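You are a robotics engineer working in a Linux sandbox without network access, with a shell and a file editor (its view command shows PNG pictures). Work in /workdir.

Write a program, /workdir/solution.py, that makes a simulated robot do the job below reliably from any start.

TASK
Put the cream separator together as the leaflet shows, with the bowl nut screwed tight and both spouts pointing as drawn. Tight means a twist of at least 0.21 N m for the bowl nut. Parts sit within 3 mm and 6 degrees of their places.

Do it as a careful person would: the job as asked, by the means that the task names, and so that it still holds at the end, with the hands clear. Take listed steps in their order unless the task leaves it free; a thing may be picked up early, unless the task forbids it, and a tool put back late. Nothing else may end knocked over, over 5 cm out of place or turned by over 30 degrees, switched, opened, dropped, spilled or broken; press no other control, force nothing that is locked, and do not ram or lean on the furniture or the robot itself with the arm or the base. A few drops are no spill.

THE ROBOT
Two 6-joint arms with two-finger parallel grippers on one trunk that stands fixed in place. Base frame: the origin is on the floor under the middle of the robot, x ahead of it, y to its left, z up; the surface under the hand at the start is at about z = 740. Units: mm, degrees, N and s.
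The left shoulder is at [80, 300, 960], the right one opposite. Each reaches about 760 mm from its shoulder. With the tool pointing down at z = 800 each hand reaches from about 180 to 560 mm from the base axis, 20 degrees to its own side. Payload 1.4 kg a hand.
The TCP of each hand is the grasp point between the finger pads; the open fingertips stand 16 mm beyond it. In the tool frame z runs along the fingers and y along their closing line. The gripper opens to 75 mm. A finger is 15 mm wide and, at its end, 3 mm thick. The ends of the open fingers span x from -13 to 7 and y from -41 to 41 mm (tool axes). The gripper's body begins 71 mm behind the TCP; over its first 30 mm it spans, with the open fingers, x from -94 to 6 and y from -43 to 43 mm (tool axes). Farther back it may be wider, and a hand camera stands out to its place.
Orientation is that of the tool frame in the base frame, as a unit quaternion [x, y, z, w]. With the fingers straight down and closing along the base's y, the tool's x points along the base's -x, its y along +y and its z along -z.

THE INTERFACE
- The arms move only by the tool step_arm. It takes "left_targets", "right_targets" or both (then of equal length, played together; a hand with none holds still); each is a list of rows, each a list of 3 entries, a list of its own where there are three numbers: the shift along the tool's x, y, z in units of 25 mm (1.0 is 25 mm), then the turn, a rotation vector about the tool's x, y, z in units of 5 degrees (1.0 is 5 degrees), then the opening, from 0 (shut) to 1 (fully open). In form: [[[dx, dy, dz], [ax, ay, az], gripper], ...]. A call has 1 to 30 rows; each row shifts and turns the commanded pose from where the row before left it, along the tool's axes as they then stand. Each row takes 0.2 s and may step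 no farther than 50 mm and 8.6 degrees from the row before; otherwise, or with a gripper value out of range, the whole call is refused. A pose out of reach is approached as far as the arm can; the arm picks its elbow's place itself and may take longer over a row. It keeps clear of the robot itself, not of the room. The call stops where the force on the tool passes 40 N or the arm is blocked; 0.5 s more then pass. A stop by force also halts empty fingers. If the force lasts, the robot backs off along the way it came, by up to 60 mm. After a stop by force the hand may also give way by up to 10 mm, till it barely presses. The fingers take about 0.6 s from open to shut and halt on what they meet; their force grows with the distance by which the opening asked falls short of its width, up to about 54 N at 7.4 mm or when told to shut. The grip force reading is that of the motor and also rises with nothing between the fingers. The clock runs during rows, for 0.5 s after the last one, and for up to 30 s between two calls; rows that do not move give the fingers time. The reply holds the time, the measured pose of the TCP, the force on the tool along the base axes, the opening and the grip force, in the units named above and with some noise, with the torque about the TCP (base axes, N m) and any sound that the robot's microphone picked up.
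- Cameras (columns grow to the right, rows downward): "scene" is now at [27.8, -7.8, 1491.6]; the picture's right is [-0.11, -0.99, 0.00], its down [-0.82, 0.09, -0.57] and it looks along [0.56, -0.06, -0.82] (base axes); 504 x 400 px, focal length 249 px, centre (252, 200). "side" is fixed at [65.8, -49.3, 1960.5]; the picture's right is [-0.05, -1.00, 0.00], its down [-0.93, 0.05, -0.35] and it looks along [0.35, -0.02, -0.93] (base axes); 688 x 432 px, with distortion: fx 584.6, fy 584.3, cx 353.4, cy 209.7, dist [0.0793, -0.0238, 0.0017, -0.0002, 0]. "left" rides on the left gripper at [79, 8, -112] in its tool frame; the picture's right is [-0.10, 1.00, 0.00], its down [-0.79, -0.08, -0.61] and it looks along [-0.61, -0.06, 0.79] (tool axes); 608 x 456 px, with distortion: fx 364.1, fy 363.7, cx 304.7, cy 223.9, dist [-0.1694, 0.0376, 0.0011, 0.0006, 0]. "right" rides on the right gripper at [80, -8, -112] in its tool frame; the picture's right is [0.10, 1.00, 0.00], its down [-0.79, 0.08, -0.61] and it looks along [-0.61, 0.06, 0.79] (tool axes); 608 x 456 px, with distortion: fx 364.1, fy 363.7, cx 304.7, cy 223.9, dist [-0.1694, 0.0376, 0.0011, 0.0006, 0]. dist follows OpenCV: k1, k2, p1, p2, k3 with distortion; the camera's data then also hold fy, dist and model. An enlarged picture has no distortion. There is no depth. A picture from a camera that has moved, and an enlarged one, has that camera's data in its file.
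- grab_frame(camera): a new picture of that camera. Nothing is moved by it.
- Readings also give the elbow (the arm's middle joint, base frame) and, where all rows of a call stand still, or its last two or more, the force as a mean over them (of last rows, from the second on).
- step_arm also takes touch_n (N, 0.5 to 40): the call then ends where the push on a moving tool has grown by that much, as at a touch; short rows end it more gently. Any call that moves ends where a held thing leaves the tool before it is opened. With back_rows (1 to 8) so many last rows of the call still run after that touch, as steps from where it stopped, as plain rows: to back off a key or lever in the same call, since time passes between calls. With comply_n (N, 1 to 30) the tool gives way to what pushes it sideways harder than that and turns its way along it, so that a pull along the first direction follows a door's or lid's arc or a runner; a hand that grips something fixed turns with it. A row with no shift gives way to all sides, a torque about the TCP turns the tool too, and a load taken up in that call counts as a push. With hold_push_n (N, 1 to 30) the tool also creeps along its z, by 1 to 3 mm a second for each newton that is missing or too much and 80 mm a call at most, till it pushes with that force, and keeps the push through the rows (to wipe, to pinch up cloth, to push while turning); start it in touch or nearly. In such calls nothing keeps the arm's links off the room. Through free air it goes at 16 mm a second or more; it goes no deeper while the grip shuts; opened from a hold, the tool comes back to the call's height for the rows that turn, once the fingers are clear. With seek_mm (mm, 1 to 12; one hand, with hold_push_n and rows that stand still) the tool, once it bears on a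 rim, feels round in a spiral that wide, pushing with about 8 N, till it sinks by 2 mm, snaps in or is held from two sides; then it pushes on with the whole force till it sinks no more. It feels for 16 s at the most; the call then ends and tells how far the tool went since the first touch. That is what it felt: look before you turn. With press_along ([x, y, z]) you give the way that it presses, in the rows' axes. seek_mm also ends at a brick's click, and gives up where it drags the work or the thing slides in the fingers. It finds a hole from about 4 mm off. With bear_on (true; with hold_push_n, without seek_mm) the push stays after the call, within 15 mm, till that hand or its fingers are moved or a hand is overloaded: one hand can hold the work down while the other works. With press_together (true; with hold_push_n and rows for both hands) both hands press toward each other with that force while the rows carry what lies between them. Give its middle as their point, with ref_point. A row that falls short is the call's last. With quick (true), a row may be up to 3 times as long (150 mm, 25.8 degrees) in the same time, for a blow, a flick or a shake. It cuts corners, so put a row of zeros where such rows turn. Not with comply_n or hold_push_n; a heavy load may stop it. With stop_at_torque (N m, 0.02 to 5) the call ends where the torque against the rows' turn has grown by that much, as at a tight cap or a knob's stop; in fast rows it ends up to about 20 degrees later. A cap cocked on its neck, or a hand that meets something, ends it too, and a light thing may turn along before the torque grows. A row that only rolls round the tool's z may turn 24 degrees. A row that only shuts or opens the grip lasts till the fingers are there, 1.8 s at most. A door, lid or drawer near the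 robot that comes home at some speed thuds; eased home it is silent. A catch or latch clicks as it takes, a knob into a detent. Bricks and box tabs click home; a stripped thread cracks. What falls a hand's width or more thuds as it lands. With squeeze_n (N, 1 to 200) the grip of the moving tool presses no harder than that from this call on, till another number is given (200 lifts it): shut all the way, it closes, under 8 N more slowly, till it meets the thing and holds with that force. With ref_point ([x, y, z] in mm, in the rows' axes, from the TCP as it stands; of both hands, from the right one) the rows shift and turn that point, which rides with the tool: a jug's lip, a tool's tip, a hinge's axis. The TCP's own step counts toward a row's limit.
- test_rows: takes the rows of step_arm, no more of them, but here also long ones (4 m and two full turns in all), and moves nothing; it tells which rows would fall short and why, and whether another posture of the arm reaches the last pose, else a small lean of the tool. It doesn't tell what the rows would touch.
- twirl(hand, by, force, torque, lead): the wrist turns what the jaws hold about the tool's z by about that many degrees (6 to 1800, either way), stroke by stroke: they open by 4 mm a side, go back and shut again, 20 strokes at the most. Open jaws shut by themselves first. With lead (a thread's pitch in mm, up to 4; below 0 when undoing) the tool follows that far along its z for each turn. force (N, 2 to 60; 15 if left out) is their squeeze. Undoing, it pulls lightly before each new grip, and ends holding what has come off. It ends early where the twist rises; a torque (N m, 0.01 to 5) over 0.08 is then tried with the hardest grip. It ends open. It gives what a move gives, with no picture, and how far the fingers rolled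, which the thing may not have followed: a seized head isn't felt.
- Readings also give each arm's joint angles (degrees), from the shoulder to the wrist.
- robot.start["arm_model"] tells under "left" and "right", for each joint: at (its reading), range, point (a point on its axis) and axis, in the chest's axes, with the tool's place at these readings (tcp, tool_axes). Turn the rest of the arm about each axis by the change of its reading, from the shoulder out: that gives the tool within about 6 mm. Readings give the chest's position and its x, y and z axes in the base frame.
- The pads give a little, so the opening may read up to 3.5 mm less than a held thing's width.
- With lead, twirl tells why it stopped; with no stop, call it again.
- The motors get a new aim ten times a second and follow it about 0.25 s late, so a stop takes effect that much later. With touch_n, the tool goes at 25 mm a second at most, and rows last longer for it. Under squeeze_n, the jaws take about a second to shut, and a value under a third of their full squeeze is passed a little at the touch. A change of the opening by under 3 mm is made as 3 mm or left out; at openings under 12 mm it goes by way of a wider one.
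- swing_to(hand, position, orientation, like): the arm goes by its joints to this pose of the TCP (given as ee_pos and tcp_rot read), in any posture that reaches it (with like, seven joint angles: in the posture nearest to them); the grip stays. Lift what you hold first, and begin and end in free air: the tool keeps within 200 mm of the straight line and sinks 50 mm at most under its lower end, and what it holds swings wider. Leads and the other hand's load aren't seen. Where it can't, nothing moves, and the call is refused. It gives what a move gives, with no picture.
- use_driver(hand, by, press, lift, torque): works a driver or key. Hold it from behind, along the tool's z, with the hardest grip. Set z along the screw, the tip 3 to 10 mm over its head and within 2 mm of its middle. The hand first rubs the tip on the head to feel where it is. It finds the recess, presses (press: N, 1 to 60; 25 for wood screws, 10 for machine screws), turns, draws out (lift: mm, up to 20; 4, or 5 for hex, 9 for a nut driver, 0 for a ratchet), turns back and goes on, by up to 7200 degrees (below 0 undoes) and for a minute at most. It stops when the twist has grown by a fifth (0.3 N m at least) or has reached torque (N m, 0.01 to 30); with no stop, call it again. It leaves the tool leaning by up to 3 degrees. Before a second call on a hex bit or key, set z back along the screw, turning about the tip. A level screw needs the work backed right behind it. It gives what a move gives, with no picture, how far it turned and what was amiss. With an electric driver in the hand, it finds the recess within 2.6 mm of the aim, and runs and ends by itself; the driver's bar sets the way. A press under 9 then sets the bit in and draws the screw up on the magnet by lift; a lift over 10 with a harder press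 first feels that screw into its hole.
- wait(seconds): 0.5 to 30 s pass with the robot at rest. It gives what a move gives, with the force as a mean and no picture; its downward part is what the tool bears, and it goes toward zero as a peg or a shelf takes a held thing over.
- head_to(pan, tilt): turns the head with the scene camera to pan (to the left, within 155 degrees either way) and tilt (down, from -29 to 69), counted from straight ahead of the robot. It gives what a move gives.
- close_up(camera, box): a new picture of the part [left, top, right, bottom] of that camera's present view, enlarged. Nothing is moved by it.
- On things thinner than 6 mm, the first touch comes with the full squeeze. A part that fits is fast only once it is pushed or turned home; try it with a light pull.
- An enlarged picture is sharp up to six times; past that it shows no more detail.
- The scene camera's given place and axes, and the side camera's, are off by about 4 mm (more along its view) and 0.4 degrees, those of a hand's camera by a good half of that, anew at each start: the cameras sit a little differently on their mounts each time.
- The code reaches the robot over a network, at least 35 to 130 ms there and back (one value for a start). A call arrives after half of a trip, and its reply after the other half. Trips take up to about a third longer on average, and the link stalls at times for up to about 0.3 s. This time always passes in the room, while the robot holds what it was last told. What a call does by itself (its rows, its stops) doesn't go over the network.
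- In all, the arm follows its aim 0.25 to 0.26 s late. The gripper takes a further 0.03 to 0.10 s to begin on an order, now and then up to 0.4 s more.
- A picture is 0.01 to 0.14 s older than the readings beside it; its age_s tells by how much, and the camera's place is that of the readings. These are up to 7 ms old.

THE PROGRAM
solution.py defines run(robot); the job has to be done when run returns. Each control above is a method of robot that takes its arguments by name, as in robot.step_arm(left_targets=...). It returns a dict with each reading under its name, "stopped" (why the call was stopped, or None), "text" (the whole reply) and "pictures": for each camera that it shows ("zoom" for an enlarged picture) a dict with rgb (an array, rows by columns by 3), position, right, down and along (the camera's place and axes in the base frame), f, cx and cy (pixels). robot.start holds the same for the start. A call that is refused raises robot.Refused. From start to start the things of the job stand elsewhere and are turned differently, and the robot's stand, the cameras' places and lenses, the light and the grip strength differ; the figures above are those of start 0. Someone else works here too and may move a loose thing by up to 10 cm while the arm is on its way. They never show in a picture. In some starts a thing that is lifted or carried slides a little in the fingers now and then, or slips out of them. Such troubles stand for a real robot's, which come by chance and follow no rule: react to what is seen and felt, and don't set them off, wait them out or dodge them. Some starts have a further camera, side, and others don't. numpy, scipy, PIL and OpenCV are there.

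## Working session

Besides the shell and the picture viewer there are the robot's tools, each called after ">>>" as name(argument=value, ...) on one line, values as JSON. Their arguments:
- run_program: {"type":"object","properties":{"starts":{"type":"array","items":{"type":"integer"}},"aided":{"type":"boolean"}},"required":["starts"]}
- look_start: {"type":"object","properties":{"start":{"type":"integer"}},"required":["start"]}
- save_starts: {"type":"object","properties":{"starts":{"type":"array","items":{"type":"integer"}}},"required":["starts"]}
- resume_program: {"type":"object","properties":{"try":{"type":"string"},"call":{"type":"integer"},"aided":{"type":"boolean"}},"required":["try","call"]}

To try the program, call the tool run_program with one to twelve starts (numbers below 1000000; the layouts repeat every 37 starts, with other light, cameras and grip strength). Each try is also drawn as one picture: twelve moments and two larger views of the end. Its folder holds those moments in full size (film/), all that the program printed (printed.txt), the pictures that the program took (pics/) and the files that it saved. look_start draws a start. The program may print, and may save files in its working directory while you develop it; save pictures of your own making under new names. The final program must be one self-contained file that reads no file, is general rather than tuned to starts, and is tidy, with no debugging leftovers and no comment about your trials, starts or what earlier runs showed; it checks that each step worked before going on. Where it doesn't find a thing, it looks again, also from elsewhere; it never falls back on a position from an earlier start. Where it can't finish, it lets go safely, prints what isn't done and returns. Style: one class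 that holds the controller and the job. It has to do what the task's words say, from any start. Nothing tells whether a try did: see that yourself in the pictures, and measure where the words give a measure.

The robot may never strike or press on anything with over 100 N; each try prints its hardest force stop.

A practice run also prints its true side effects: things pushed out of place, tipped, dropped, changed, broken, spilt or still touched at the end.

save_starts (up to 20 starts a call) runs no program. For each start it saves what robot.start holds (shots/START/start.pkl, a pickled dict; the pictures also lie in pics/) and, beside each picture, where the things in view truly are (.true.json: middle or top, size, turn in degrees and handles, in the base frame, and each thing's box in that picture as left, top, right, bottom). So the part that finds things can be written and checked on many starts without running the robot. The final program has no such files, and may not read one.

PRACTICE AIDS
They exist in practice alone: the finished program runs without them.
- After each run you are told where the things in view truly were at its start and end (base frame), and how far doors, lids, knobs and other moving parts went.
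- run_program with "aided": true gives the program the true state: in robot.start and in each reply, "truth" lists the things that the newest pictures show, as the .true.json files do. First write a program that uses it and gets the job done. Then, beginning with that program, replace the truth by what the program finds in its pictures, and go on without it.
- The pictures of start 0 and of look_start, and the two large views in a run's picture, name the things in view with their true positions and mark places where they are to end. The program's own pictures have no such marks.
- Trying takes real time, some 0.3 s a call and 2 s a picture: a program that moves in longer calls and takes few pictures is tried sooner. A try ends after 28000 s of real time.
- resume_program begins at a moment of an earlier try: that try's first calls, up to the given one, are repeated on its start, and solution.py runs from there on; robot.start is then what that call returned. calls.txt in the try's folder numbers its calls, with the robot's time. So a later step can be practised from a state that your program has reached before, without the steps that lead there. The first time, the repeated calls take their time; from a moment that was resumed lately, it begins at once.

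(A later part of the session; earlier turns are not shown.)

```bash
cd /workdir; cat src/e_see.py src/f_find.py
```

```text
Trouble = RuntimeError


class Assembler:
    """The controller of both arms and the job."""

    def __init__(self, robot):
        cv2.setNumThreads(1)
        self.robot = robot
        self.reply = robot.start
        self.lenses = dict(robot.start["pictures"])
        self.wood, self.cache = {}, {}
        self.things, self.stack = [], []
        self.fixtures = [body("stand", np.eye(4))] + [body("shoulder", pose(SHOULDER[hand])) for hand in HANDS]
        self.base = None
        self.tried = []
        self.scene_error = unknown([0.4] * 3 + [4, 4, 8])
        self.arms = {}
        for hand in HANDS:
            angles = read_joints(self.reply, hand)
            self.arms[hand] = Record(
                angles=angles, command=angles.copy(), play=np.zeros(6), lash=np.zeros(6), opening=SPAN,
                zero=unknown([0.7, 0.7, 0.7, 3.5, 3.5, 3.5]), sag=unknown([0, 0.01, 0.01, 0.08, 0.2, 0.1]),
                root=unknown([0.6, 1.2, 0.1, 14, 10, 8]), mount=unknown([0.25] * 3 + [2, 2, 4]), slack=self.fresh_slack(),
                grip=[body(kind, np.eye(4), hand=hand) for kind in ("finger+", "finger-", "palm")])

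    # -------------------------------------------------------------- frames
    # Each comes with its terms: the unknowns it depends on, and their world twists.

    @staticmethod
    def fresh_slack():
        """The part of the joints' errors that changes from one posture to the next."""
        return unknown([0.08, 0.05, 0.07, 0.12, 0.15, 0.08])

    def posture(self, hand):
        arm = self.arms[hand]
        return Record(angles=arm.angles + BACKLASH * arm.lash, load=gravity(chain(hand, arm.angles)),
                      slack=arm.slack, opening=self.reply[hand + "_opening"])

    def root(self, hand):
        return pose(SHOULDER[hand]) @ nudge(self.arms[hand].root.value) @ pose(-SHOULDER[hand])

    def true_chain(self, hand, angles, load):
        """The true frames of the joints and the tool at given readings."""
        arm = self.arms[hand]
        return self.root(hand) @ chain(hand, angles + arm.zero.value + (FLEX + arm.sag.value) * load)

    def tool_frame(self, hand, posture):
        arm, frames = self.arms[hand], self.true_chain(hand, posture.angles + posture.slack.value, posture.load)
        twists = joint_twists(frames)
        return frames[-1], [(arm.zero, twists), (arm.sag, twists * posture.load), (posture.slack, twists),
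                            (arm.root, local_twists(pose(SHOULDER[hand])))]

    def camera_frame(self, view):
        if view.camera == "scene":
            left, _, right = np.linalg.svd(np.c_[view.lens["right"], view.lens["down"], view.lens["along"]])
            camera = pose(view.lens["position"], left @ right) @ nudge(self.scene_error.value)
            return camera, [(self.scene_error, local_twists(camera))]
        tool, terms = self.tool_frame(view.camera, view.postures[view.camera])
        mount = self.arms[view.camera].mount
        camera = tool @ MOUNT[view.camera] @ nudge(mount.value)
        return camera, terms + [(mount, local_twists(camera))]

    def thing_frame(self, view, thing):
        if not thing.hand:
            return placed(thing), []
        tool, terms = self.tool_frame(thing.hand, view.postures[thing.hand])
        slide = FINGERS.get(thing.kind, 0) * view.postures[thing.hand].opening
        return tool @ pose((0, slide, 0)) @ placed(thing), terms

    def seen_from(self, view, camera, thing):
        """A thing's pose in the frame of a camera."""
        return inv(camera) @ self.thing_frame(view, thing)[0]

    def tool(self, hand):
        return self.tool_frame(hand, self.posture(hand))[0]

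    def where(self, thing):
        return self.tool(thing.hand) @ placed(thing) if thing.hand else placed(thing)

    def believe(self, thing, place):
        """Take a thing to have a pose, as surely as its last one; a held thing turns about the finger pads."""
        if thing.hand:
            locate(thing, inv(self.tool(thing.hand)) @ place, thing.change.spread, HANDLING[thing.kind].point)
        else:
            locate(thing, place, thing.change.spread)

    # -------------------------------------------------------------- looking

    def view_of(self, camera, lens, near=False):
        postures = {hand: self.posture(hand) for hand in HANDS}
        return Record(camera=camera, lens=lens, postures=postures, wood=self.wood.get(camera), near=near, marks=[])

    def filtered(self, view, function, *arguments):
        """A function of a view's picture; the latest results are kept."""
        key = (id(view), function, arguments)
        self.cache[key] = self.cache.pop(key, None) or (view, function(view.lens["rgb"], *arguments))
        if len(self.cache) > 12:
            del self.cache[next(iter(self.cache))]
        return self.cache[key][1]

    def wide_view(self, camera):
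        """A whole picture; the table's wood in it is the reference for colours."""
        self.lenses[camera] = self.robot.grab_frame(camera=camera)["pictures"][camera]
        view = self.view_of(camera, self.lenses[camera])
        eye = self.camera_frame(view)[0]
        table = apply(inv(eye), grid(range(300, 700, 16), range(-500, 500, 16), [TABLE]))
        table = table[self.visible(view, eye, table)]
        if len(table) > 60 or view.wood is None:
            pixels = project(view.lens, table) if len(table) else grid(range(0, 400, 9), range(0, 150, 9))
            view.wood = self.wood[camera] = tuple(np.median(sample(tones(view.lens["rgb"], 12), pixels[None])[0], axis=0))
        return view

    def close_view(self, camera, centre, radius):
        """An enlarged picture of a ball in space."""
        lens = self.lenses[camera]
        eye = self.camera_frame(self.view_of(camera, lens))[0]
        point = apply(inv(eye), centre)
        size = np.array(lens["rgb"].shape[1::-1])
        half = size * np.clip(radius * lens["f"] / max(point[2], 1) / size[1], 1 / 11, 0.48)
        middle = np.clip(project(lens, point), half, size - half)
        reply = self.robot.close_up(camera=camera, box=np.r_[middle - half, middle + half].round().astype(int).tolist())
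        return self.view_of(camera, reply["pictures"]["zoom"], camera in HANDS)

    def table_view(self):
        """One sharp picture of the whole table, joined from enlarged pictures of the scene camera."""
        wide = self.wide_view("scene")
        lens, size = wide.lens, np.array(wide.lens["rgb"].shape[1::-1])
        corners = project(lens, apply(inv(self.camera_frame(wide)[0]), box((170, 800), (-680, 680), (TABLE, TABLE + 60))))
        low, high = np.maximum(corners.min(0), 0).astype(int), np.minimum(corners.max(0), size).astype(int)
        gain = 900 / lens["f"]
        joined = dict(lens, f=900.0, fy=900.0, dist=None, cx=float((lens["cx"] - low[0]) * gain), cy=float((lens["cy"] - low[1]) * gain))
        joined["rgb"] = np.zeros((*((high - low) * gain).astype(int)[::-1], 3), np.uint8)
        counts = np.ceil((high - low) * gain / size).astype(int)
        tile = (high - low) / counts
        for index in grid(*map(range, counts)):
            edges = np.r_[np.maximum(low + index * tile - 3, 0), np.minimum(low + (index + 1) * tile + 3, size)]
            zoom = self.robot.close_up(camera="scene", box=edges.astype(int).tolist())["pictures"]["zoom"]
            scale = joined["f"] / zoom["f"]
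            shift = [joined[c] - 0.5 - scale * (zoom[c] - 0.5) for c in ("cx", "cy")]
            cv2.warpAffine(zoom["rgb"], np.c_[scale * np.eye(2), shift], joined["rgb"].shape[1::-1], joined["rgb"],
                           cv2.INTER_LINEAR, cv2.BORDER_TRANSPARENT)
        return self.view_of("scene", joined)

    def visible(self, view, camera, points, thing=None, alone=False):
        """Which points, given in the camera's frame, can be seen; alone, only the thing itself hides any."""
        shown = in_picture(view.lens, points) | alone
        blockers = [] if alone else without(self.things + self.arms["left"].grip + self.arms["right"].grip, thing)
        if thing is not None and thing.kind not in FINGERS:
            blockers.append(thing)
        for other in blockers[::-1]:
            back = inv(self.seen_from(view, camera, other))
            shown[shown] = ~hides(other.form, back[:3, 3], apply(back, points[shown]))
        return shown

    def edges_of(self, view, camera, thing, count, alone=False):
        """About so many points on a thing's edges, less the hidden ones."""
        relative = self.seen_from(view, camera, thing)
        middle = apply(relative, thing.form.middle)
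        scale = view.lens["f"] / max(middle[2], 40)
        if not in_picture(view.lens, middle, -(thing.form.bound + 80 * alone) * scale):
            return None
        length = 2 * np.pi * np.delete(thing.form.profile[:, 0], thing.form.smooth).sum()
        points, tangents, normals = outline(thing.form, inv(relative)[:3, 3], max(length / count, 5 / scale))
        shown = self.visible(view, camera, apply(relative, points + 0.15 * normals), thing, alone)
        return Record(thing=thing, points=points[shown], tangents=tangents[shown], scale=scale) if shown.sum() >= 8 else None

    # -------------------------------------------------------------- fitting

    def match(self, view, things, reach, shift=(0, 0, 0)):
        """Note the picture's edges within a reach (mm) of the edges of the things, or of the things shifted."""
        camera = inv(pose(shift)) @ self.camera_frame(view)[0]
        things = [thing for thing in things if thing.kind not in FINGERS or thing.hand == view.camera]
        marks = [mark for mark in (self.edges_of(view, camera, thing, 450) for thing in things) if mark]
        for mark in marks:
            mark.pixels, mark.normals = across(view.lens, self.seen_from(view, camera, mark.thing), mark.points, mark.tangents)
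            span = int(max(2, reach * mark.scale))
            mark.offsets, mark.strengths = find_edges(self.filtered(view, tones), mark.pixels, mark.normals, span)
        return marks

    def refine(self, views, free, width):
        """One robust least-squares step of the free unknowns; edges count within about a width (mm)."""
        ends = np.cumsum([len(block.value) for block in free])
        columns = {id(block): slice(end - len(block.value), end) for block, end in zip(free, ends)}
        matrix = np.diag(np.concatenate([block.spread**-2.0 for block in free]))
        pull = -matrix @ np.concatenate([block.value for block in free])

        def spanned(terms):
            twists = np.zeros((6, ends[-1]))
            for block, part in terms:
                if id(block) in columns:
                    twists[:, columns[id(block)]] = part
            return twists

        for view in views:
            camera, camera_terms = self.camera_frame(view)
            for mark in view.marks:
                place, terms = self.thing_frame(view, mark.thing)
                twists = spanned(terms + [(mark.thing.change, local_twists(place @ inv(mark.thing.offset)))]) - spanned(camera_terms)
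                points = apply(inv(camera) @ place, mark.points)
                moved = ((project(view.lens, points + 0.01 * np.eye(4, 3)[:, None]) - mark.pixels) * mark.normals).sum(2)
                slope = (moved[:3] - moved[3]).T @ camera[:3, :3].T / 0.01
                misses, sigma = mark.offsets - moved[3, :, None], max(0.5, width * mark.scale)
                trust = mark.strengths / (mark.strengths + 0.12) / (1 + (misses / sigma) ** 2) ** 2
                weight = trust.max(1) / (0.5**2 + (0.1 * mark.scale) ** 2) * min(1, 40 / len(points))
                rows = np.c_[np.cross(apply(camera, points), slope), slope]
                growth = slope @ (camera[:3, :3] @ points.mean(0)) * EDGE_BIAS / mark.thing.form.bound
                weighted = rows * weight[:, None]
                weighted -= np.outer(weight * growth, growth @ weighted) / (1 + weight @ growth**2)
                matrix += twists.T @ (rows.T @ weighted @ twists)
                pull += misses[np.arange(len(points)), trust.argmax(1)] @ weighted @ twists
        change = np.linalg.solve(matrix, pull)
        for block in free:
            block.value = block.value + change[columns[id(block)]]

    def fit(self, views, things, free=None, reach=3.0, earlier=()):
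        """Fit unknowns to the things' edges in the views; unless given, the things' poses and the arms' slack."""
        if free is None:
            free = [thing.change for thing in things] + [view.postures[view.camera].slack for view in views if view.camera in HANDS]
        for span, widths in ((reach, reach * np.array([0.7, 0.5, 0.35, 0.25])), (2, (1, 0.7, 0.5, 0.4, 0.3, 0.3))):
            for view in views:
                view.marks = self.match(view, things, span)
            for width in widths:
                self.refine([*views, *earlier], free, width)

    def likeness(self, view, thing, shifts=np.zeros((1, 3)), step=1.0):
        """How well the picture shows a thing at each shift from its pose, for shifts a step apart."""
        camera, alone = self.camera_frame(view)[0], abs(shifts).max() > 30
        relative, mark = self.seen_from(view, camera, thing), self.edges_of(view, camera, thing, 200, alone)
        if mark is None:
            return np.zeros(len(shifts))
        shifts = np.float32(shifts @ camera[:3, :3])[:, None]
        score = np.ones(len(shifts))
        if thing.form.colour:
            skin = apply(relative, surface(thing.form, 90))
            skin = np.float32(skin[self.visible(view, camera, skin, thing, alone)])
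            if len(skin) < 4:
                return np.zeros(len(shifts))
            field = self.filtered(view, colour_field, thing.form.colour, view.wood, view.near)
            score = sample(field, project(view.lens, skin + shifts)).mean(1)
            score = np.sqrt(score) * (score > 0.2)
        likely = np.flatnonzero(score)
        nx, ny = across(view.lens, relative, mark.points, mark.tangents)[1].T
        wanted = np.float32(np.c_[nx * nx - ny * ny, 2 * nx * ny]).ravel() / (len(nx) + 4)
        points = np.float32(apply(relative, mark.points))
        for start in range(0, len(likely), 400):
            field, some = self.filtered(view, edge_field, max(1, round(0.55 * step * mark.scale))), likely[start:start + 400]
            score[some] *= sample(field, project(view.lens, points + shifts[some])).reshape(len(some), -1) @ wanted
        return score

    # -------------------------------------------------------------- finding

    def sightings(self, view, kind, cells, reach=60):
        """Upright things of a kind within a reach of the given spots, as (likeness, thing), the best first."""
        step = 2.5 + SHAPES[kind].radius / 40
        shifts = grid(steps(reach, step), steps(reach, step), [0])
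        scores = np.concatenate([self.likeness(view, body(kind, pose(cell)), shifts, step) for cell in cells])
        spots = np.concatenate([cell + shifts for cell in cells])
        for other in self.things:
            if other.kind in PARTS + ("base",) and not other.hand:
                scores[norm((spots - spot(other))[:, :2], axis=1) < other.form.radius + SHAPES[kind].radius - 8] = 0
        found = []
        while len(found) < PARTS.count(kind) + 3 and scores.max() > 0.06:
            thing = body(kind, pose(spots[scores.argmax()]), (0, 0, 8 * (kind in POINTED), 15, 15, 0))
            scores[norm(spots - spot(thing), axis=1) < 12] = 0
            if kind in POINTED:
                self.find_heading(view, thing)
            self.fit([view], [thing], [thing.change], 4)
            found.append((self.likeness(view, thing)[0], thing))
        return sorted(found, key=lambda entry: -entry[0])

    def find_heading(self, view, thing):
        places = [pose(spot(thing), angle * UP) for angle in steps(POINTED[thing.kind], 2)]
        self.believe(thing, max(places, key=lambda place: self.likeness(view, body(thing.kind, place), step=3)[0]))

    def cells(self, kind):
        """Spots that cover the table around the base, at the height where a kind of part is kept."""
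        return apply(placed(self.base), grid(range(-180, 301, 120), range(-480, 481, 120), [PERCH.get(kind, 0)]))

    def missing(self):
        return [kind for kind in SEARCH_ORDER if sum(thing.kind == kind for thing in self.things) < PARTS.count(kind)]

    def find_parts(self, view):
        for kind in self.missing():
            for score, thing in self.sightings(view, kind, self.cells(kind)):
                if score > 0.27 and kind in self.missing() and all(norm(spot(other) - spot(thing)) > 20 for other in self.loose()):
                    self.things.append(thing)

    def loose(self):
        return [thing for thing in without(self.things, *self.stack) if thing.kind in PARTS and not thing.hand]

    def find_holders(self, view):
        """The rack under the discs and the rest under the ring."""
        spots = {kind: np.array([spot(thing) * (1, 1, 0) + TABLE * UP for thing in self.loose() if thing.kind == kind])
                 for kind in ("plug", "disc", "ring")}
        if len(spots["plug"]) and len(spots["disc"]):
            racks = [pose(spots["plug"][0], angle * UP) for angle in steps(90, 0.5)]
            rack = min(racks, key=lambda rack: norm(apply(rack, PEGS) - spots["disc"][:, None], axis=2).min(1).clip(0, 10).sum())
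            self.things.append(body("rack", rack))
        for centre in spots["ring"]:
            rest = body("rest", pose(centre), (0, 0, 8, 2, 2, 0))
            self.find_heading(view, rest)
            self.things.append(rest)

    def survey(self):
        """Find the base and the parts, and calibrate the cameras and arms on them."""
        for hand in HANDS:
            self.park(hand)
        for pan in (0, 15, -15):
            self.robot.head_to(pan=pan, tilt=58)
            view = self.table_view()
            found = self.sightings(view, "base", grid(range(300, 700, 120), range(-360, 361, 120), [TABLE]))
            if found and found[0][0] > 0.2:
                break
        else:
            raise Trouble("the base is not to be seen")
        self.base = found[0][1]
        self.things, self.stack = [self.base], [self.base]
        self.find_parts(view)
        self.calibrate(view)
        locate(self.base, placed(self.base))
        self.find_holders(view)

    # -------------------------------------------------------------- calibrating

    def lookouts(self, hand, targets, count):
        """Postures, as unlike as can be, from which the hand's camera sees the targets; the first sees the first one."""
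        options = []
        for target, turn, roll, tilt, distance in product(targets, (0, -50, 50), (0, -35, 35), (20, 35, 5), (190, 140)):
            tool = slanted(target, bearing(target - SHOULDER[hand]) + turn, tilt) @ pose(turn=roll * UP)
            tool = tool @ pose((0.4 * distance - 35, 0, -distance))
            angles = self.solve(hand, tool)
            if angles is not None and room(angles) > 2 and angles[2] < 55 and tool[2, 3] > TABLE + 150:
                options.append(angles)
        options = np.array(options)[self.clearance(hand, options, SPAN) >= 40]
        chosen = [options[0]]
        while len(chosen) < count:
            chosen.append(options[norm((options[:, None] - chosen) / (2, 1, 1, 1, 1, 2), axis=2).min(1).argmax()])
        return chosen[:1] + sorted(chosen[1:], key=lambda angles: -abs(angles[0] - PARK[hand][0]))

    def register(self, view, groups, free, reach, earlier=()):
        """Bring a view roughly into line by seeking each group of things up to a reach from where it should appear."""
        camera, step = self.camera_frame(view)[0], min(3, reach / 9)
        shifts = grid(steps(reach, step), steps(reach, step), [0]) @ camera[:3, :3].T
        view.marks = []
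        for group in groups:
            group = [thing for thing in group if reach > 40 or self.edges_of(view, camera, thing, 40)]
            scores = sum((self.likeness(view, thing, shifts, 1.3 * step) for thing in group), np.zeros(len(shifts)))
            if scores.max() > 0.1:
                view.marks += self.match(view, group, step, shifts[scores.argmax()])
        for width in np.geomspace(reach, 0.7 * step, 8):
            self.refine([view, *earlier], free, width)

    def calibrate(self, table_view):
        """Fit the errors of the joints and the cameras, together with the places of the things."""
        views, free = [table_view], [self.scene_error] + [thing.change for thing in self.things]
        self.fit(views, self.things, free, 2)
        for hand, arm in self.arms.items():
            own, errors = [], [arm.zero, arm.sag, arm.root, arm.mount]
            for angles in self.lookouts(hand, [spot(thing) + thing.form.height / 2 * UP for thing in self.things], 11) + [PARK[hand]]:
                self.travel(hand, angles)
                view = self.wide_view(hand)
                errors.append(arm.slack)
                if not own:
                    self.register(view, [[self.base]], errors[:1], 100)
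                self.register(view, [[thing] for thing in self.things], errors, 36, own)
                self.fit([view], self.things + arm.grip[:2], errors, 4, own)
                own.append(view)
            views, free = views + own, free + errors
        for reach in (3, 1.5):
            self.fit(views, self.things + [part for arm in self.arms.values() for part in arm.grip[:2]], free, reach)
```

```bash
cd /workdir; cat src/g_move.py src/h_plan.py
```

```text
    # -------------------------------------------------------------- moving

    def solve(self, hand, tool):
        """The joint readings at which the tool truly has a pose; None beyond the arm's range."""
        arm = self.arms[hand]
        angles = inverse(hand, inv(self.root(hand)) @ tool)
        if angles is None:
            return None
        angles = angles - arm.zero.value - arm.slack.value
        angles = angles - (FLEX + arm.sag.value) * gravity(chain(hand, angles))
        return angles if room(angles) > -4 else None

    def clearance(self, hand, path, opening, load=None, ignore=()):
        """For each posture, the least gap between the hand with its load and all else, up to 40 mm."""
        frames = np.array([self.true_chain(hand, angles, gravity(chain(hand, angles))) for angles in path])
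        balls = hand_balls(hand, opening)
        if load is not None:
            skin = apply(placed(load), np.vstack([surface(load.form, 120), *load.form.blocks]))
            balls = np.r_[balls, np.c_[skin, np.zeros(len(skin))]]
        points = np.concatenate([np.array([apply(tool, balls[:, :3]) for tool in frames[:, -1]]), frames[:, 3:4, :3, 3]], 1)
        radii = np.tile(np.r_[balls[:, 3], 45], (len(path), 1))
        gaps = np.minimum(np.where(radii > 5, points[..., 2] - radii - TABLE, 40), 40)
        for thing in without(self.things + self.fixtures, *ignore):
            if not thing.hand:
                local = apply(inv(placed(thing)), points)
                near = norm(local - thing.form.middle, axis=2) < thing.form.bound + radii + gaps
                if near.any():
                    gaps[near] = np.minimum(gaps[near], distance(thing.form, local[near]) - radii[near])
        return gaps.min(1)

    def rows(self, hand, path):
        """The rows that lead the command through joint postures, none of them too long."""
        rows, last = [], forward(hand, self.arms[hand].command)
        for tool in (forward(hand, angles) for angles in path):
            count = int(max(norm((tool - last)[:3, 3]) / 48, norm(rotvec(inv(last) @ tool)) / 8.4)) + 1
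            for between in [blend(last, tool, (i + 1) / count) for i in range(count)]:
                step, last = inv(last) @ between, between
                rows.append([(step[:3, 3] / 25).tolist(), (rotvec(step) / 5).tolist(), self.arms[hand].opening / SPAN])
        return rows

    def send(self, hand, path, **options):
        """Command joint postures in turn. A stop on the way is a trouble."""
        arm = self.arms[hand]
        rows, before, start = self.rows(hand, path), arm.command, arm.angles
        for first in range(0, len(rows), 30):
            self.reply = self.robot.step_arm(**{hand + "_targets": rows[first:first + 30]}, **options)
            if self.reply["stopped"]:
                break
        arm.angles, arm.command = read_joints(self.reply, hand), np.array(path[-1])
        self.track_friction(arm, np.diff([before, *path], axis=0), arm.angles - start)
        if self.reply["stopped"]:
            arm.command, arm.play = arm.angles.copy(), np.zeros(6)
            if "left the tool" in self.reply["stopped"]:
                self.forget(self.held(hand))
            raise Trouble(self.reply["stopped"])

    @staticmethod
    def track_friction(arm, commanded, moved):
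        """Note how far the command leads each joint within its friction, and on which side its gears bear."""
        moves = []
        for step in commanded:
            play = np.clip(arm.play + step, -STICTION, STICTION)
            moves.append(step - play + arm.play)
            arm.play = play
        moves[0] = moves[0] + moved - sum(moves)
        for move in moves:
            arm.lash = np.clip(arm.lash + move / 0.2, -1, 1)
        arm.play = np.where(abs(moves[-1]) > 0.12, np.sign(moves[-1]) * STICTION, arm.play)

    def follow(self, hand, path):
        """Move the joints by as much as a path does, taking up their friction where they reverse."""
        arm = self.arms[hand]
        origin, play, commands = arm.command - arm.play - path[0], arm.play, []
        for last, angles in zip(path, path[1:]):
            play = np.clip(play + 8 * STICTION * (angles - last), -STICTION, STICTION)
            commands.append(origin + angles + play)
        self.send(hand, commands)

    def trace(self, hand, tools):
        path = [self.solve(hand, tool) for tool in tools]
        if any(angles is None for angles in path):
            raise Trouble("a pose is out of reach")
        self.follow(hand, path)

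    def line(self, hand, goal, step=8.0):
        """Move the tool straight to a pose."""
        self.trace(hand, straight(self.tool(hand), goal, step))

    def carry(self, thing, places):
        """Move a held part through poses, the first of them its present one."""
        self.trace(thing.hand, [place @ inv(placed(thing)) for place in places])

    def settle(self, hand, goal, point, tolerance=0.7, tries=10):
        """Edge a point of the tool up to its goal, each time with the few joints that help most. Returns what is left."""
        arm, weights = self.arms[hand], np.array([1.5, 1.5, 1, 1, 1, 0.7])
        masks, spent = grid(*[(0, 1)] * 6), np.zeros(3)
        for _ in range(tries):
            tool = self.tool(hand)
            error = np.r_[rotvec(goal @ inv(tool)), apply(goal, point) - apply(tool, point)]
            if norm(error[3:5]) < tolerance and abs(error[5]) < 1.5 * tolerance and norm(error[:3]) < max(1, tolerance):
                break
            frames = chain(hand, arm.angles)
            slope = jacobian(frames, apply(frames[-1], point))
            slopes = slope * weights[:, None] * masks[:, None]
            moves = np.linalg.solve(slopes.mT @ slopes + 0.15 * np.eye(6), (slopes.mT @ (error * weights))[..., None])
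            costs = (((slopes @ moves)[..., 0] - error * weights) ** 2).sum(1)
            moves = moves[..., 0]
            move = 0.8 * moves[np.argmin(costs + (0.15 * moves**2 + 0.04 * masks + 0.08 * (moves * arm.play < 0)).sum(1))]
            self.send(hand, [arm.command + move + (move != 0) * (np.sign(move) * STICTION - arm.play)])
            spent += slope[3:] @ move - apply(self.tool(hand), point) + apply(tool, point)
            if norm(spent) > 10:
                break
        return apply(goal, point) - apply(self.tool(hand), point)

    def travel(self, hand, goal):
        """Go to a posture by the joints, rising as far as it takes to stay clear of everything."""
        if goal is None:
            raise Trouble("a pose is out of reach")
        arm, routes = self.arms[hand], []
        for stiffness, height in product((9, 0.5), (0, 880, 930, 980, 1030, 1080, 1130, 1180)):
            path = paced(hand, [arm.angles, *(lifted(hand, end, height, stiffness) for end in (arm.angles, goal)), goal])
            gaps = self.clearance(hand, path, max(arm.opening, self.reply[hand + "_opening"]), self.held(hand))
            routes.append((len(path) + ((40 - gaps) ** 3).sum() / 300, len(routes), path))
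            if gaps.min() > 35:
                break
        self.follow(hand, min(routes)[2])
        arm.slack = self.fresh_slack()
        if self.held(hand) is None:
            arm.command = arm.angles + np.clip(arm.command - arm.angles, -STICTION - 0.3, STICTION + 0.3)

    def parked(self, hand):
        return abs(self.arms[hand].angles - PARK[hand]).max() < 6

    def park(self, hand):
        if not self.parked(hand):
            self.arms[hand].opening = SPAN
            self.travel(hand, PARK[hand])

    def held(self, hand):
        return next((thing for thing in self.things if thing.hand == hand), None)

    def forget(self, thing):
        self.things, self.stack = without(self.things, thing), without(self.stack, thing)

    def work_fingers(self, hand, opening, force=200):
        """Open or shut the fingers and wait until they stand still."""
        arm = self.arms[hand]
        arm.opening = float(opening)
        for _ in range(5):
            before = self.reply[hand + "_opening"]
            self.send(hand, [arm.command], squeeze_n=force)
            if min(abs(self.reply[hand + "_opening"] - np.array([before, opening]))) < 0.7:
                break
        return self.reply[hand + "_opening"]

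    # -------------------------------------------------------------- planning

    def seat(self, kind):
        """Where the foot of the next part of a kind belongs: on the axis, drawn toward that of the topmost cup."""
        below = sum(thing.kind == kind for thing in self.stack)
        cup_offset = spot([thing for thing in self.stack if thing.form.radius > 50][-1]) - spot(self.base)
        return spot(self.base) + cup_offset * (0.7, 0.7, 0) + (HANDLING[kind].seat + 3 * below) * UP

    def amiss(self, thing):
        """The turn that would point a spout as drawn."""
        heading = HANDLING[thing.kind].heading
        return 0 if heading is None else wrap(yaw(placed(self.base)) + heading - yaw(self.where(thing)))

    def goal(self, kind, plan, height=None):
        """The pose in which a plan leaves a part, or the same at another height over the table."""
        foot = self.seat(kind) + HANDLING[kind].drop * UP if plan.spot is None else plan.spot
        return pose(np.r_[foot[:2], TABLE + height] if height else foot, plan.yaw * UP)

    def effort(self, hand, tools):
        """How awkward the poses are for the arm, and its postures there."""
        path = []
        for tool in tools:
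            path.append(self.solve(hand, tool))
            if path[-1] is None or room(path[-1]) < 0 or path[-1][2] > 60 or spare_reach(path[-1]) < 2:
                return np.inf, path
        return max((angles[5] / 70) ** 2 + 2 * np.exp(-room(angles) / 5) + 4 * np.exp(-spare_reach(angles) / 15) for angles in path), path

    def crowding(self, path, hand, thing, least):
        """How tight the hand's room is at these postures, with its fingers open round a part."""
        opening = HANDLING[thing.kind].opening
        gap = self.clearance(hand, path, opening, ignore=[thing]).min()
        if gap < least or thing.kind in POINTED and self.clearance(hand, path, opening).min() < least - 4:
            return np.inf
        return 5 * np.exp((least - gap) / 6)

    def grasps(self, thing, foot, fitting, cramped):
        """The grasps that reach a part where it is and upright at another foot, with their costs so far."""
        kind, way, place = thing.kind, HANDLING[thing.kind], placed(thing)
        aimed, turn, facing = fitting and way.heading is not None, fitting * self.amiss(thing), yaw(place)
        tilts = range(way.tilts[0] if fitting else -15, way.tilts[1] + 1, 5)
        for hand, tilt, side in product(HANDS, tilts, (1, -1) if way.wall else (0,)):
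            takes, puts = [], []
            for heading in range(-180, 180, 5 if cramped else 10):
                low = grasp(kind, pose(foot), heading + turn, tilt, side)
                puts.append((heading, *self.effort(hand, delivery(kind, low, foot, fitting))))
                takes.append((heading, *self.effort(hand, approach(kind, grasp(kind, place, heading, tilt, side), cramped))))
            for take, put in product(*([entry for entry in entries if entry[1] < np.inf] for entries in (takes, puts))):
                amiss = aimed and abs(wrap(put[0] - take[0]))
                stale = sum((old.hand, old.side) == (hand, side) and abs(old.heading - take[0]) < 25 for old in self.tried)
                yield Record(cost=take[1] + put[1] + ((tilt - 20) / 20) ** 2 + 5 * (amiss > 0) + amiss / 30 + 1.5 * stale,
                             hand=hand, tilt=tilt, side=side, heading=take[0], yaw=facing + turn + put[0] - take[0],
                             spot=None if fitting else foot, cramped=cramped, paths=(take[2], put[2]))

    def best_grasp(self, thing, free_spot=None):
        """The best way to take a part to its seat, or else to a free spot where it can be gripped anew."""
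        fitting = free_spot is None
        foot = self.seat(thing.kind) + HANDLING[thing.kind].drop * UP if fitting else free_spot
        for cramped in (False, True):
            best, tight = Record(cost=np.inf), {}
            for option in sorted(self.grasps(thing, foot, fitting, cramped), key=lambda option: option.cost):
                if option.cost > best.cost - 0.5:
                    break
                for path, least in zip(option.paths, (-2 if cramped else 2, -4 if fitting else 2)):
                    if id(path) not in tight:
                        tight[id(path)] = self.crowding(path, option.hand, thing, least)
                    option.cost += tight[id(path)]
                best = min(best, option, key=lambda option: option.cost)
            if best.cost < np.inf:
                return best
        return None

    def free_spots(self, thing):
        """Empty pegs for a disc and bare table for other parts, the handiest first."""
        if thing.kind in ("disc", "neck"):
            spots = [foot for rack in self.things if rack.kind == "rack" for foot in apply(placed(rack), PEGS + PERCH["disc"] * UP)]
            others, margin = self.loose(), 5
        else:
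            spots = apply(placed(self.base), grid(range(-140, 141, 40), range(-400, 401, 40), [0]))
            others, margin = without(self.things, thing), 50
        spots = [foot for foot in spots if all(
            distance(other.form, apply(inv(placed(other)), [foot + 10 * UP])) > thing.form.radius + margin for other in others)]
        return sorted(spots, key=lambda foot: norm(abs(foot[:2]) - (440, 230)) + 0.3 * norm(foot - self.where(thing)[:3, 3]))

    def plan(self, thing):
        plan, known = self.best_grasp(thing), placed(thing)
        for foot in [] if plan else self.free_spots(thing)[:5]:
            self.believe(thing, pose(foot, yaw(known) * UP))
            onward = self.best_grasp(thing)
            self.believe(thing, known)
            plan = onward and self.best_grasp(thing, foot)
            if plan:
                break
        if not plan:
            raise Trouble("there is no way to grip it")
        return plan

    def revise(self, thing, plan):
        """Keep a plan within reach of a part that has shifted in the fingers: turn it otherwise, or set it aside."""
        hand, kind = thing.hand, thing.kind
        spots = [plan.spot] + ([] if self.on_axis(thing) else self.free_spots(thing)[:8])
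        for free_spot, turn in product(spots, sorted(steps(180, 10), key=abs)):
            option = Record(spot=free_spot, yaw=plan.yaw + turn)
            place = self.goal(kind, option)
            path = [self.solve(hand, tool) for tool in delivery(kind, place @ inv(placed(thing)), place[:3, 3], free_spot is None)]
            if all(angles is not None for angles in path) and self.clearance(hand, path, HANDLING[kind].opening).min() > -9:
                vars(plan).update(vars(option))
                return
```

```bash
cd /workdir; cat src/j_job.py
```

```text
    # -------------------------------------------------------------- measuring near by

    def on_axis(self, thing):
        foot = self.where(thing)[:3, 3] - spot(self.base)
        return norm(foot[:2]) < 15 and foot[2] > 95

    def near_view(self, hand, thing, margin):
        return self.close_view(hand, apply(self.where(thing), thing.form.middle), thing.form.bound + margin)

    def seek(self, views, thing, places, shifts, step):
        """Take a thing to have the pose, with one of the shifts, in which the views show it best."""
        finds = []
        for place in places:
            self.believe(thing, place)
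            scores = sum(self.likeness(view, thing, shifts, step) for view in views) - 0.003 * norm(shifts, axis=1)
            finds.append((scores.max(), len(finds), pose(shifts[scores.argmax()]) @ place))
        self.believe(thing, max(finds)[2])

    def shown(self, views, thing, landmarks):
        """Fit a thing to the views. Returns how well each of them then shows it."""
        self.fit(views, [thing, *landmarks])
        return [self.likeness(view, thing)[0] for view in views]

    def confirm(self, views, thing, landmarks=()):
        if max(self.shown(views, thing, landmarks)) < 0.2:
            self.forget(thing)
            raise Trouble("it is not where it was expected")

    def track(self, views, thing, places, shifts, step, landmarks=()):
        """Fit a thing as it is believed to lie, unless it shows clearly better in another pose."""
        score, steady = sum(self.shown(views, thing, landmarks)), dict(vars(thing))
        self.seek(views, thing, places, shifts, step)
        if sum(self.shown(views, thing, landmarks)) < 1.15 * score + 0.03:
            vars(thing).update(steady)
        self.confirm(views, thing, landmarks)

    def measure_loose(self, hand, thing):
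        known = placed(thing)
        locate(thing, known, (0, 0, 3 * (thing.kind in POINTED), 1.5, 1.5, 0.5))
        self.track([self.near_view(hand, thing, 30)], thing, [known], grid(steps(24, 2), steps(24, 2), [0]), 2.5)
        if norm(spot(thing) - known[:3, 3]) > 9:
            raise Trouble("it has been moved")

    def measure_held(self, thing, views, landmarks=()):
        """Find a part between the fingers, where it may have slid down and swung."""
        tool, known = self.tool(thing.hand), self.where(thing)
        pads, closing = apply(tool, HANDLING[thing.kind].point), tool[:3, 1]
        level = unit(np.cross(closing, UP))
        shifts = grid(np.arange(-9, min(thing.form.height, 24) - 2, 1.5), steps(6, 1.5)) @ [np.cross(closing, level), level]
        places = [pose(pads, swing * closing) @ pose(-pads) @ known for swing in steps(35, 5)]
        self.track(views, thing, places, shifts, 1.5, landmarks)

    def look_at_stack(self, thing):
        """Pictures of the stack and a part from both hands, and the landmarks that correct each arm's pose in them."""
        low, high = TABLE + 90, max(self.where(part)[2, 3] + part.form.height for part in self.stack + [thing]) + 12
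        landmarks = [part for part in self.stack if part.kind not in ("ring", "disc") or part is self.stack[-1]]
        views = [self.close_view(hand, np.r_[spot(self.base)[:2], (low + high) / 2], max(72, (high - low) / 2 + 10, 1.3 * thing.form.bound))
                 for hand in HANDS]
        for view in views:
            self.register(view, [landmarks], [self.arms[view.camera].slack], 16 if self.parked(view.camera) else 8)
        self.fit(views, landmarks, reach=2)
        return views, landmarks

    def measure_fitted(self, thing):
        """Find a part along the stack's axis. Returns its offset from its seat."""
        seat, facing, pointed = self.seat(thing.kind), yaw(placed(thing)), thing.kind in POINTED
        locate(thing, pose(np.r_[seat[:2], spot(thing)[2]], facing * UP), (2, 2, 4 * pointed, 1, 1, 3))
        views, landmarks = self.look_at_stack(thing)
        heights = np.arange({"nut": -9, "plug": 0}.get(thing.kind, 4), TABLE + HANDLING[thing.kind].stops[0] - seat[2], 10)
        places = [pose(seat + height * UP, (facing + turn) * UP) for height, turn in product(heights, steps(8 * pointed, 4))]
        self.seek(views, thing, places, grid(steps(3, 1.5), steps(3, 1.5), range(-5, 5)), 1.5)
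        self.confirm(views, thing, landmarks)
        return spot(thing) - seat

    def measure_heading(self, spout):
        """Find where a spout in the stack points. Returns the turn that it lacks."""
        views, landmarks = self.look_at_stack(spout)
        self.seek(views, spout, [swung(placed(spout), spot(spout), turn) for turn in steps(30, 1.5)], np.zeros((1, 3)), 2)
        self.fit(views, landmarks)
        return self.amiss(spout)

    # -------------------------------------------------------------- handling

    def caught(self, thing):
        """Whether a part is so far down on the stack that it stays there if it is let go."""
        return self.on_axis(thing) and self.where(thing)[2, 3] < TABLE + HANDLING[thing.kind].caught

    def started(self, thing):
        """Whether the nut is on its thread or the plug in its socket, where they are not to be pulled."""
        place = pose(-self.seat(thing.kind)) @ self.where(thing)
        return thing.kind in ("nut", "plug") and self.caught(thing) and lean(place) < 7 and norm(place[:2, 3]) < 3

    def close_in(self, hand, poses, point):
        """Bring a point of the open fingers from above a part to its grasp."""
        for goal, step, tolerance in zip(poses[1:], (10, 6), (1.3, 0.8)):
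            self.line(hand, goal, step)
            error = self.settle(hand, goal, point, tolerance, 6)
            if norm(error[:2]) > 4 or abs(error[2]) > 6:
                raise Trouble("the hand is held back")

    def grip(self, thing, plan):
        hand, way = plan.hand, HANDLING[thing.kind]

        def poses():
            return approach(thing.kind, grasp(thing.kind, placed(thing), plan.heading, plan.tilt, plan.side), plan.cramped)

        self.park(OTHER[hand])
        self.arms[hand].opening = way.opening
        self.travel(hand, self.solve(hand, poses()[0]))
        if self.on_axis(thing):
            self.measure_fitted(thing)
        else:
            self.measure_loose(hand, thing)
        self.tried.append(plan)
        self.close_in(hand, poses(), way.point)
        if not max(0.4, way.width - 5) < self.work_fingers(hand, 0, way.force) < way.width + 4:
            raise Trouble("the fingers missed it")
        hold = inv(self.tool(hand)) @ placed(thing)
        hold[1, 3] -= apply(hold, way.height * UP)[1] + plan.side * way.wall
        locate(thing, hold, (1.5, 4, 1.5, 2, 1, 2), way.point).hand = hand
        if not self.started(thing):
            self.line(hand, raised(self.tool(hand), 28), 5)
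            self.measure_held(thing, [self.near_view(hand, thing, 16)])

    def bring(self, thing, place):
        """Move a held part straight to a pose and let it come to rest there."""
        way = straight(self.where(thing), place, 5)
        if len(way) > 2:
            self.carry(thing, way)
        self.settle(thing.hand, place @ inv(placed(thing)), apply(placed(thing), 5 * UP), 0.8, 6)

    def align(self, thing, plan, height):
        """Bring a held part to a height over its seat, looking again until it is there."""
        if abs(self.where(thing)[2, 3] - TABLE - height) > 18 or self.where(thing)[2, 3] < TABLE + height - 3:
            self.line(thing.hand, raised(self.tool(thing.hand), TABLE + height - self.where(thing)[2, 3]), 6)
        for _ in range(3):
            self.measure_held(thing, *self.look_at_stack(thing))
            self.revise(thing, plan)
            seen, place = self.where(thing), self.goal(thing.kind, plan, height)
            self.bring(thing, place)
            if lean(seen) < 4 and norm((place - seen)[:2, 3]) < 8:
                return

    def lower(self, thing, place):
        """Lower a held part in short steps until it is home, turning or shifting it gently where it hangs."""
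        arm, leeway = self.arms[thing.hand], 3 if HANDLING[thing.kind].drop else 0.8
        unloaded, level, push, hangs = arm.command - arm.angles - arm.play, np.inf, 0, 0
        for count in range(40):
            start, wiggle = self.where(thing), 0
            gap = (start - place)[2, 3]
            if gap < level - 1.5:
                level, push, hangs = gap, 0, 0
            if gap < leeway or hangs > (8 if thing.kind == "bottom" else 2):
                break
            step = min(gap + 1.5, np.clip(2 * count - 3, 3, 9))
            if push > 5.5:
                step, hangs = 0.7, hangs + 1
                if thing.kind == "bottom" and gap > 4.5:
                    place = swung(place, place[:3, 3], -8)
                else:
                    wiggle = min(hangs, 3) * (1.3 if thing.form.radius > 50 else 0.8)
            goal, push = raised(blend(start, raised(place, gap), 0.6), -step), push + step
            self.carry(thing, [start, *(pose(wiggle * side) @ goal for side in WIGGLE if wiggle), goal])
        self.send(thing.hand, [arm.angles + unloaded + 0.5 * arm.play])
        return gap < leeway + 0.4

    def press_home(self, thing, force):
        """Push a held part straight down, commanding each soft joint as far ahead as its share of the load takes."""
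        hand, arm = thing.hand, self.arms[thing.hand]
        self.work_fingers(hand, 0)
        frames = self.true_chain(hand, arm.angles, self.posture(hand).load)
        slope, travel = jacobian(frames, apply(frames[-1], spot(thing))), self.seat(thing.kind)[2] - self.where(thing)[2, 3]
        home = arm.command + np.linalg.solve(slope, (0, 0, 0, 0, 0, travel))
        ahead = -force * np.degrees(slope[5]) / 1000 / STIFFNESS
        for share in (0.3, 0.55, 0.8, 1, 0.5, 0):
            self.send(hand, np.linspace(arm.command, home + share * ahead, 6)[1:])

    def withdraw(self, hand, kind):
        for goal in approach(kind, self.tool(hand))[1::-1]:
            if self.solve(hand, goal) is not None:
                self.line(hand, goal, 9)

    def let_go(self, thing):
        """Open the fingers and draw the hand back to where it sees the part."""
        hand = thing.hand
        locate(thing, self.where(thing)).hand = None
        self.work_fingers(hand, HANDLING[thing.kind].opening)
        self.withdraw(hand, thing.kind)

    def set_aside(self, thing, plan):
        """Stand a held part on a free spot."""
        hand, place = thing.hand, self.goal(thing.kind, plan)
        self.travel(hand, self.solve(hand, raised(place, 40) @ inv(placed(thing))))
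        self.measure_held(thing, [self.near_view(hand, thing, 16)])
        self.bring(thing, raised(place, 18))
        self.lower(thing, place)
        self.let_go(thing)
        locate(thing, place)

    def put_on(self, thing, plan):
        """Take a held part to its seat and leave it there."""
        hand, kind, stops = thing.hand, thing.kind, HANDLING[thing.kind].stops
        if not self.on_axis(thing):
            self.travel(hand, self.solve(hand, self.goal(kind, plan, stops[0] + 10) @ inv(placed(thing))))
        if len(stops) > 1 and self.where(thing)[2, 3] > TABLE + stops[0] - 8:
            self.align(thing, plan, stops[0])
        for _ in range(3):
            if self.started(thing):
                break
            self.align(thing, plan, stops[-1])
            if self.lower(thing, self.goal(kind, plan)):
                break
        if not self.caught(thing):
            raise Trouble("it does not go on")
        if kind == "nut":
            self.sweep(hand, self.sweep_range(hand, plan.tilt)[-2], PITCH / 360)
        if kind == "plug":
            self.press_home(thing, min(20 + 4 * len(self.tried), 34))
        self.let_go(thing)

    def accept(self, thing):
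        """Count a part as fitted if it is seen in its place; the nut is first screwed down."""
        offset, way = self.measure_fitted(thing), HANDLING[thing.kind]
        rim = offset[2] + min(thing.form.radius, 52) * np.radians(lean(placed(thing)))
        if thing.kind == "nut" and self.started(thing):
            self.screw_down(thing)
        elif norm(offset[:2]) < 2.5 and offset[2] > -2 and rim < 2.8 and abs(self.amiss(thing)) < 3:
            spread = (0, 0, 3 * (thing.kind in POINTED), way.play, way.play, 0)
            locate(thing, pose(self.seat(thing.kind), yaw(placed(thing)) * UP), spread)
        else:
            return False
        self.stack.append(thing)
        return True

    # -------------------------------------------------------------- the nut

    def nut_grasp(self, heading, tilt, depth=0.0):
        return grasp("nut", pose(self.seat("nut") - depth * UP), heading, tilt)

    def sweep_range(self, hand, tilt):
        """The headings, first to last, through which a hand can turn the nut without a break."""
        middle, runs = bearing(spot(self.base) - SHOULDER[hand]), [[]]
        for heading in middle - steps(100, 5):
            feasible = self.effort(hand, [self.nut_grasp(heading, tilt, depth) for depth in (13, -5)])[0] < np.inf
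            runs = runs[:-1] + [runs[-1] + [heading]] if feasible else runs + [[]]
        return max(runs, key=len)

    def sweep(self, hand, end, sink=0.0):
        """Swing the hand about the stack's axis to a heading, sinking by so much for each degree."""
        start = self.tool(hand)
        angle = wrap(end - self.arms[hand].angles[0]) - wrap(bearing(start[:, 1]) - 90 - self.arms[hand].angles[0])
        turns = np.linspace(0, angle, int(abs(angle) / 7) + 2)
        self.trace(hand, [raised(swung(start, spot(self.base), turn), -sink * abs(turn)) for turn in turns])
        return self.reply[hand + "_ft_torque"][2]

    def screw_down(self, nut):
        """Run the nut down its thread stroke by stroke, and tighten it."""
        way = HANDLING["nut"]
        hand, tilt = max(product(HANDS, range(15, 46, 5)), key=lambda pair: len(self.sweep_range(*pair)) - pair[1] / 6)
        headings, twist = self.sweep_range(hand, tilt)[1:-1], 0
        entry = min(headings, key=lambda heading: self.effort(hand, approach("nut", self.nut_grasp(heading, tilt))[1:])[0])
        poses = approach("nut", grasp("nut", pose(spot(nut)), entry, tilt))
        self.park(OTHER[hand])
        self.arms[hand].opening = way.opening
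        self.travel(hand, lifted(hand, self.solve(hand, poses[1]), poses[1][2, 3] + 35, 3))
        self.look_at_stack(nut)
        self.close_in(hand, poses, way.point)
        for _ in range(40):
            self.sweep(hand, headings[0])
            depth = -self.measure_fitted(nut)[2]
            self.settle(hand, self.nut_grasp(headings[0], tilt, depth), way.point, 1.1, 5)
            if depth < NUT_TRAVEL - 1.6 and twist < 0.16:
                self.work_fingers(hand, 0, way.force)
                twist, tight = self.sweep(hand, headings[-1], PITCH / 360), False
            else:
                twist, tight = 0, self.tighten(hand, headings)
            self.work_fingers(hand, way.opening)
            if tight:
                self.sweep(hand, entry)
                self.withdraw(hand, "nut")
                if depth < NUT_TRAVEL - 3:
                    raise Trouble("it binds above its seat")
                locate(nut, pose(self.seat("nut") - NUT_TRAVEL * UP))
                return
        raise Trouble("it does not come tight")

    def tighten(self, hand, headings):
        """Turn the nut in small steps with the firmest grip. Returns whether it came to resist enough."""
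        arm = self.arms[hand]
        self.work_fingers(hand, 0)
        unloaded, twists = arm.command - arm.angles, [0]
        for heading in headings[1:]:
            twists.append(self.sweep(hand, heading, PITCH / 360))
            if min(twists[-2:]) >= TIGHT:
                break
        self.send(hand, [arm.angles + unloaded])
        return min(twists[-2:]) >= TIGHT

    # -------------------------------------------------------------- the spouts

    def aim(self, spout):
        """Turn a spout in the stack to its heading, by the end of its channel."""
        point = np.array([0, 0, 10])

        def poses(tilt):
            tool = placed(spout) @ slanted((112, 0, spout.form.lines[-1, 1, 2] - 6), 180, tilt)
            return [tool @ pose(-point - back * UP) for back in (70, 25, 0)]

        hand, tilt = min(product(HANDS, range(45, 81, 5)), key=lambda pair: self.effort(pair[0], poses(pair[1]))[0])
        self.arms[hand].opening = 40
        self.travel(hand, self.solve(hand, poses(tilt)[0]))
        turn = self.measure_heading(spout)
        self.close_in(hand, poses(tilt), point)
        self.work_fingers(hand, 0, 15)
        goal = swung(self.tool(hand), spot(spout), turn)
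        self.line(hand, goal, 3)
        self.settle(hand, goal, point, 1.2)
        self.work_fingers(hand, 50)
        self.line(hand, goal @ pose(-70 * UP))
        self.park(hand)

    def check_spouts(self):
        """The parts above may have turned a spout along; turning the lower one takes the upper one with it."""
        for spout in (thing for thing in self.stack[1:] if thing.kind in POINTED):
            for _ in range(4):
                if abs(self.measure_heading(spout)) < 3.5:
                    break
                self.aim(spout)
            else:
                raise Trouble(f"the {spout.kind} spout does not point as drawn")

    # -------------------------------------------------------------- the job

    def search(self, kind):
        """Look for a part all over the table, first with the head, then with the hands."""
        for hand in HANDS:
            self.park(hand)
        self.find_parts(self.table_view())
        if kind in self.missing() and self.tried:
            self.things.append(body(kind, self.goal(kind, Record(spot=None, yaw=self.tried[-1].yaw))))
            with suppress(Trouble):
                self.measure_fitted(self.things[-1])
        for hand in HANDS[::-1]:
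            for angles in self.lookouts(hand, self.cells(kind), 8) if kind in self.missing() else ():
                if kind in self.missing():
                    self.travel(hand, angles)
                    self.find_parts(self.wide_view(hand))
            self.park(hand)

    def next_part(self, kind):
        """The part of a kind to go on with: the one in a hand, else the one on the stack, else the farthest."""
        if kind in self.missing():
            self.search(kind)
        found = [thing for thing in without(self.things, *self.stack) if thing.kind == kind]
        if not found:
            raise Trouble("it is not to be found")
        return max(found, key=lambda thing: (bool(thing.hand), self.on_axis(thing), spot(thing)[0]))

    def recover(self, kind):
        """After a trouble, bring the hands into free air."""
        for hand, arm in self.arms.items():
            thing = self.held(hand)
            if thing and self.caught(thing):
                self.let_go(thing)
            elif not self.parked(hand):
                if not thing:
                    self.work_fingers(hand, HANDLING[kind].opening)
                self.follow(hand, paced(hand, [arm.angles, lifted(hand, arm.angles, forward(hand, arm.angles)[2, 3] + 20, 3)]))

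    def install(self, kind):
        """Fit the next part of a kind, trying anew after each trouble."""
        self.tried, trouble = [], None
        for _ in range(12):
            try:
                if trouble:
                    trouble = None
                    self.recover(kind)
                thing = self.next_part(kind)
                if not thing.hand:
                    if self.on_axis(thing) and self.accept(thing):
                        return
                    self.grip(thing, self.plan(thing))
                plan = self.tried[-1]
                self.revise(thing, plan)
                (self.put_on if plan.spot is None else self.set_aside)(thing, plan)
            except (Trouble, self.robot.Refused) as error:
                trouble = error
        raise Trouble(f"{kind}: {trouble or 'it does not sit in its place'}")

    def clear_hands(self):
        """Set down what a hand still holds, and park both."""
        for hand in HANDS:
            thing = self.held(hand)
            if thing and self.caught(thing):
                self.let_go(thing)
            elif thing:
                plan = Record(spot=self.free_spots(thing)[0], yaw=yaw(self.where(thing)))
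                self.revise(thing, plan)
                self.set_aside(thing, plan)
            self.park(hand)

    def assemble(self):
        try:
            self.survey()
            for kind in PARTS:
                self.install(kind)
            self.clear_hands()
            self.check_spouts()
            print("The separator is put together.")
        except (Trouble, self.robot.Refused) as trouble:
            print(f"Stopped: {trouble}. Not done:", ", ".join(PARTS[len(self.stack[1:]):] + ("the last check of the spouts",)))
            with suppress(Trouble, self.robot.Refused):
                self.clear_hands()


def run(robot):
    Assembler(robot).assemble()
```

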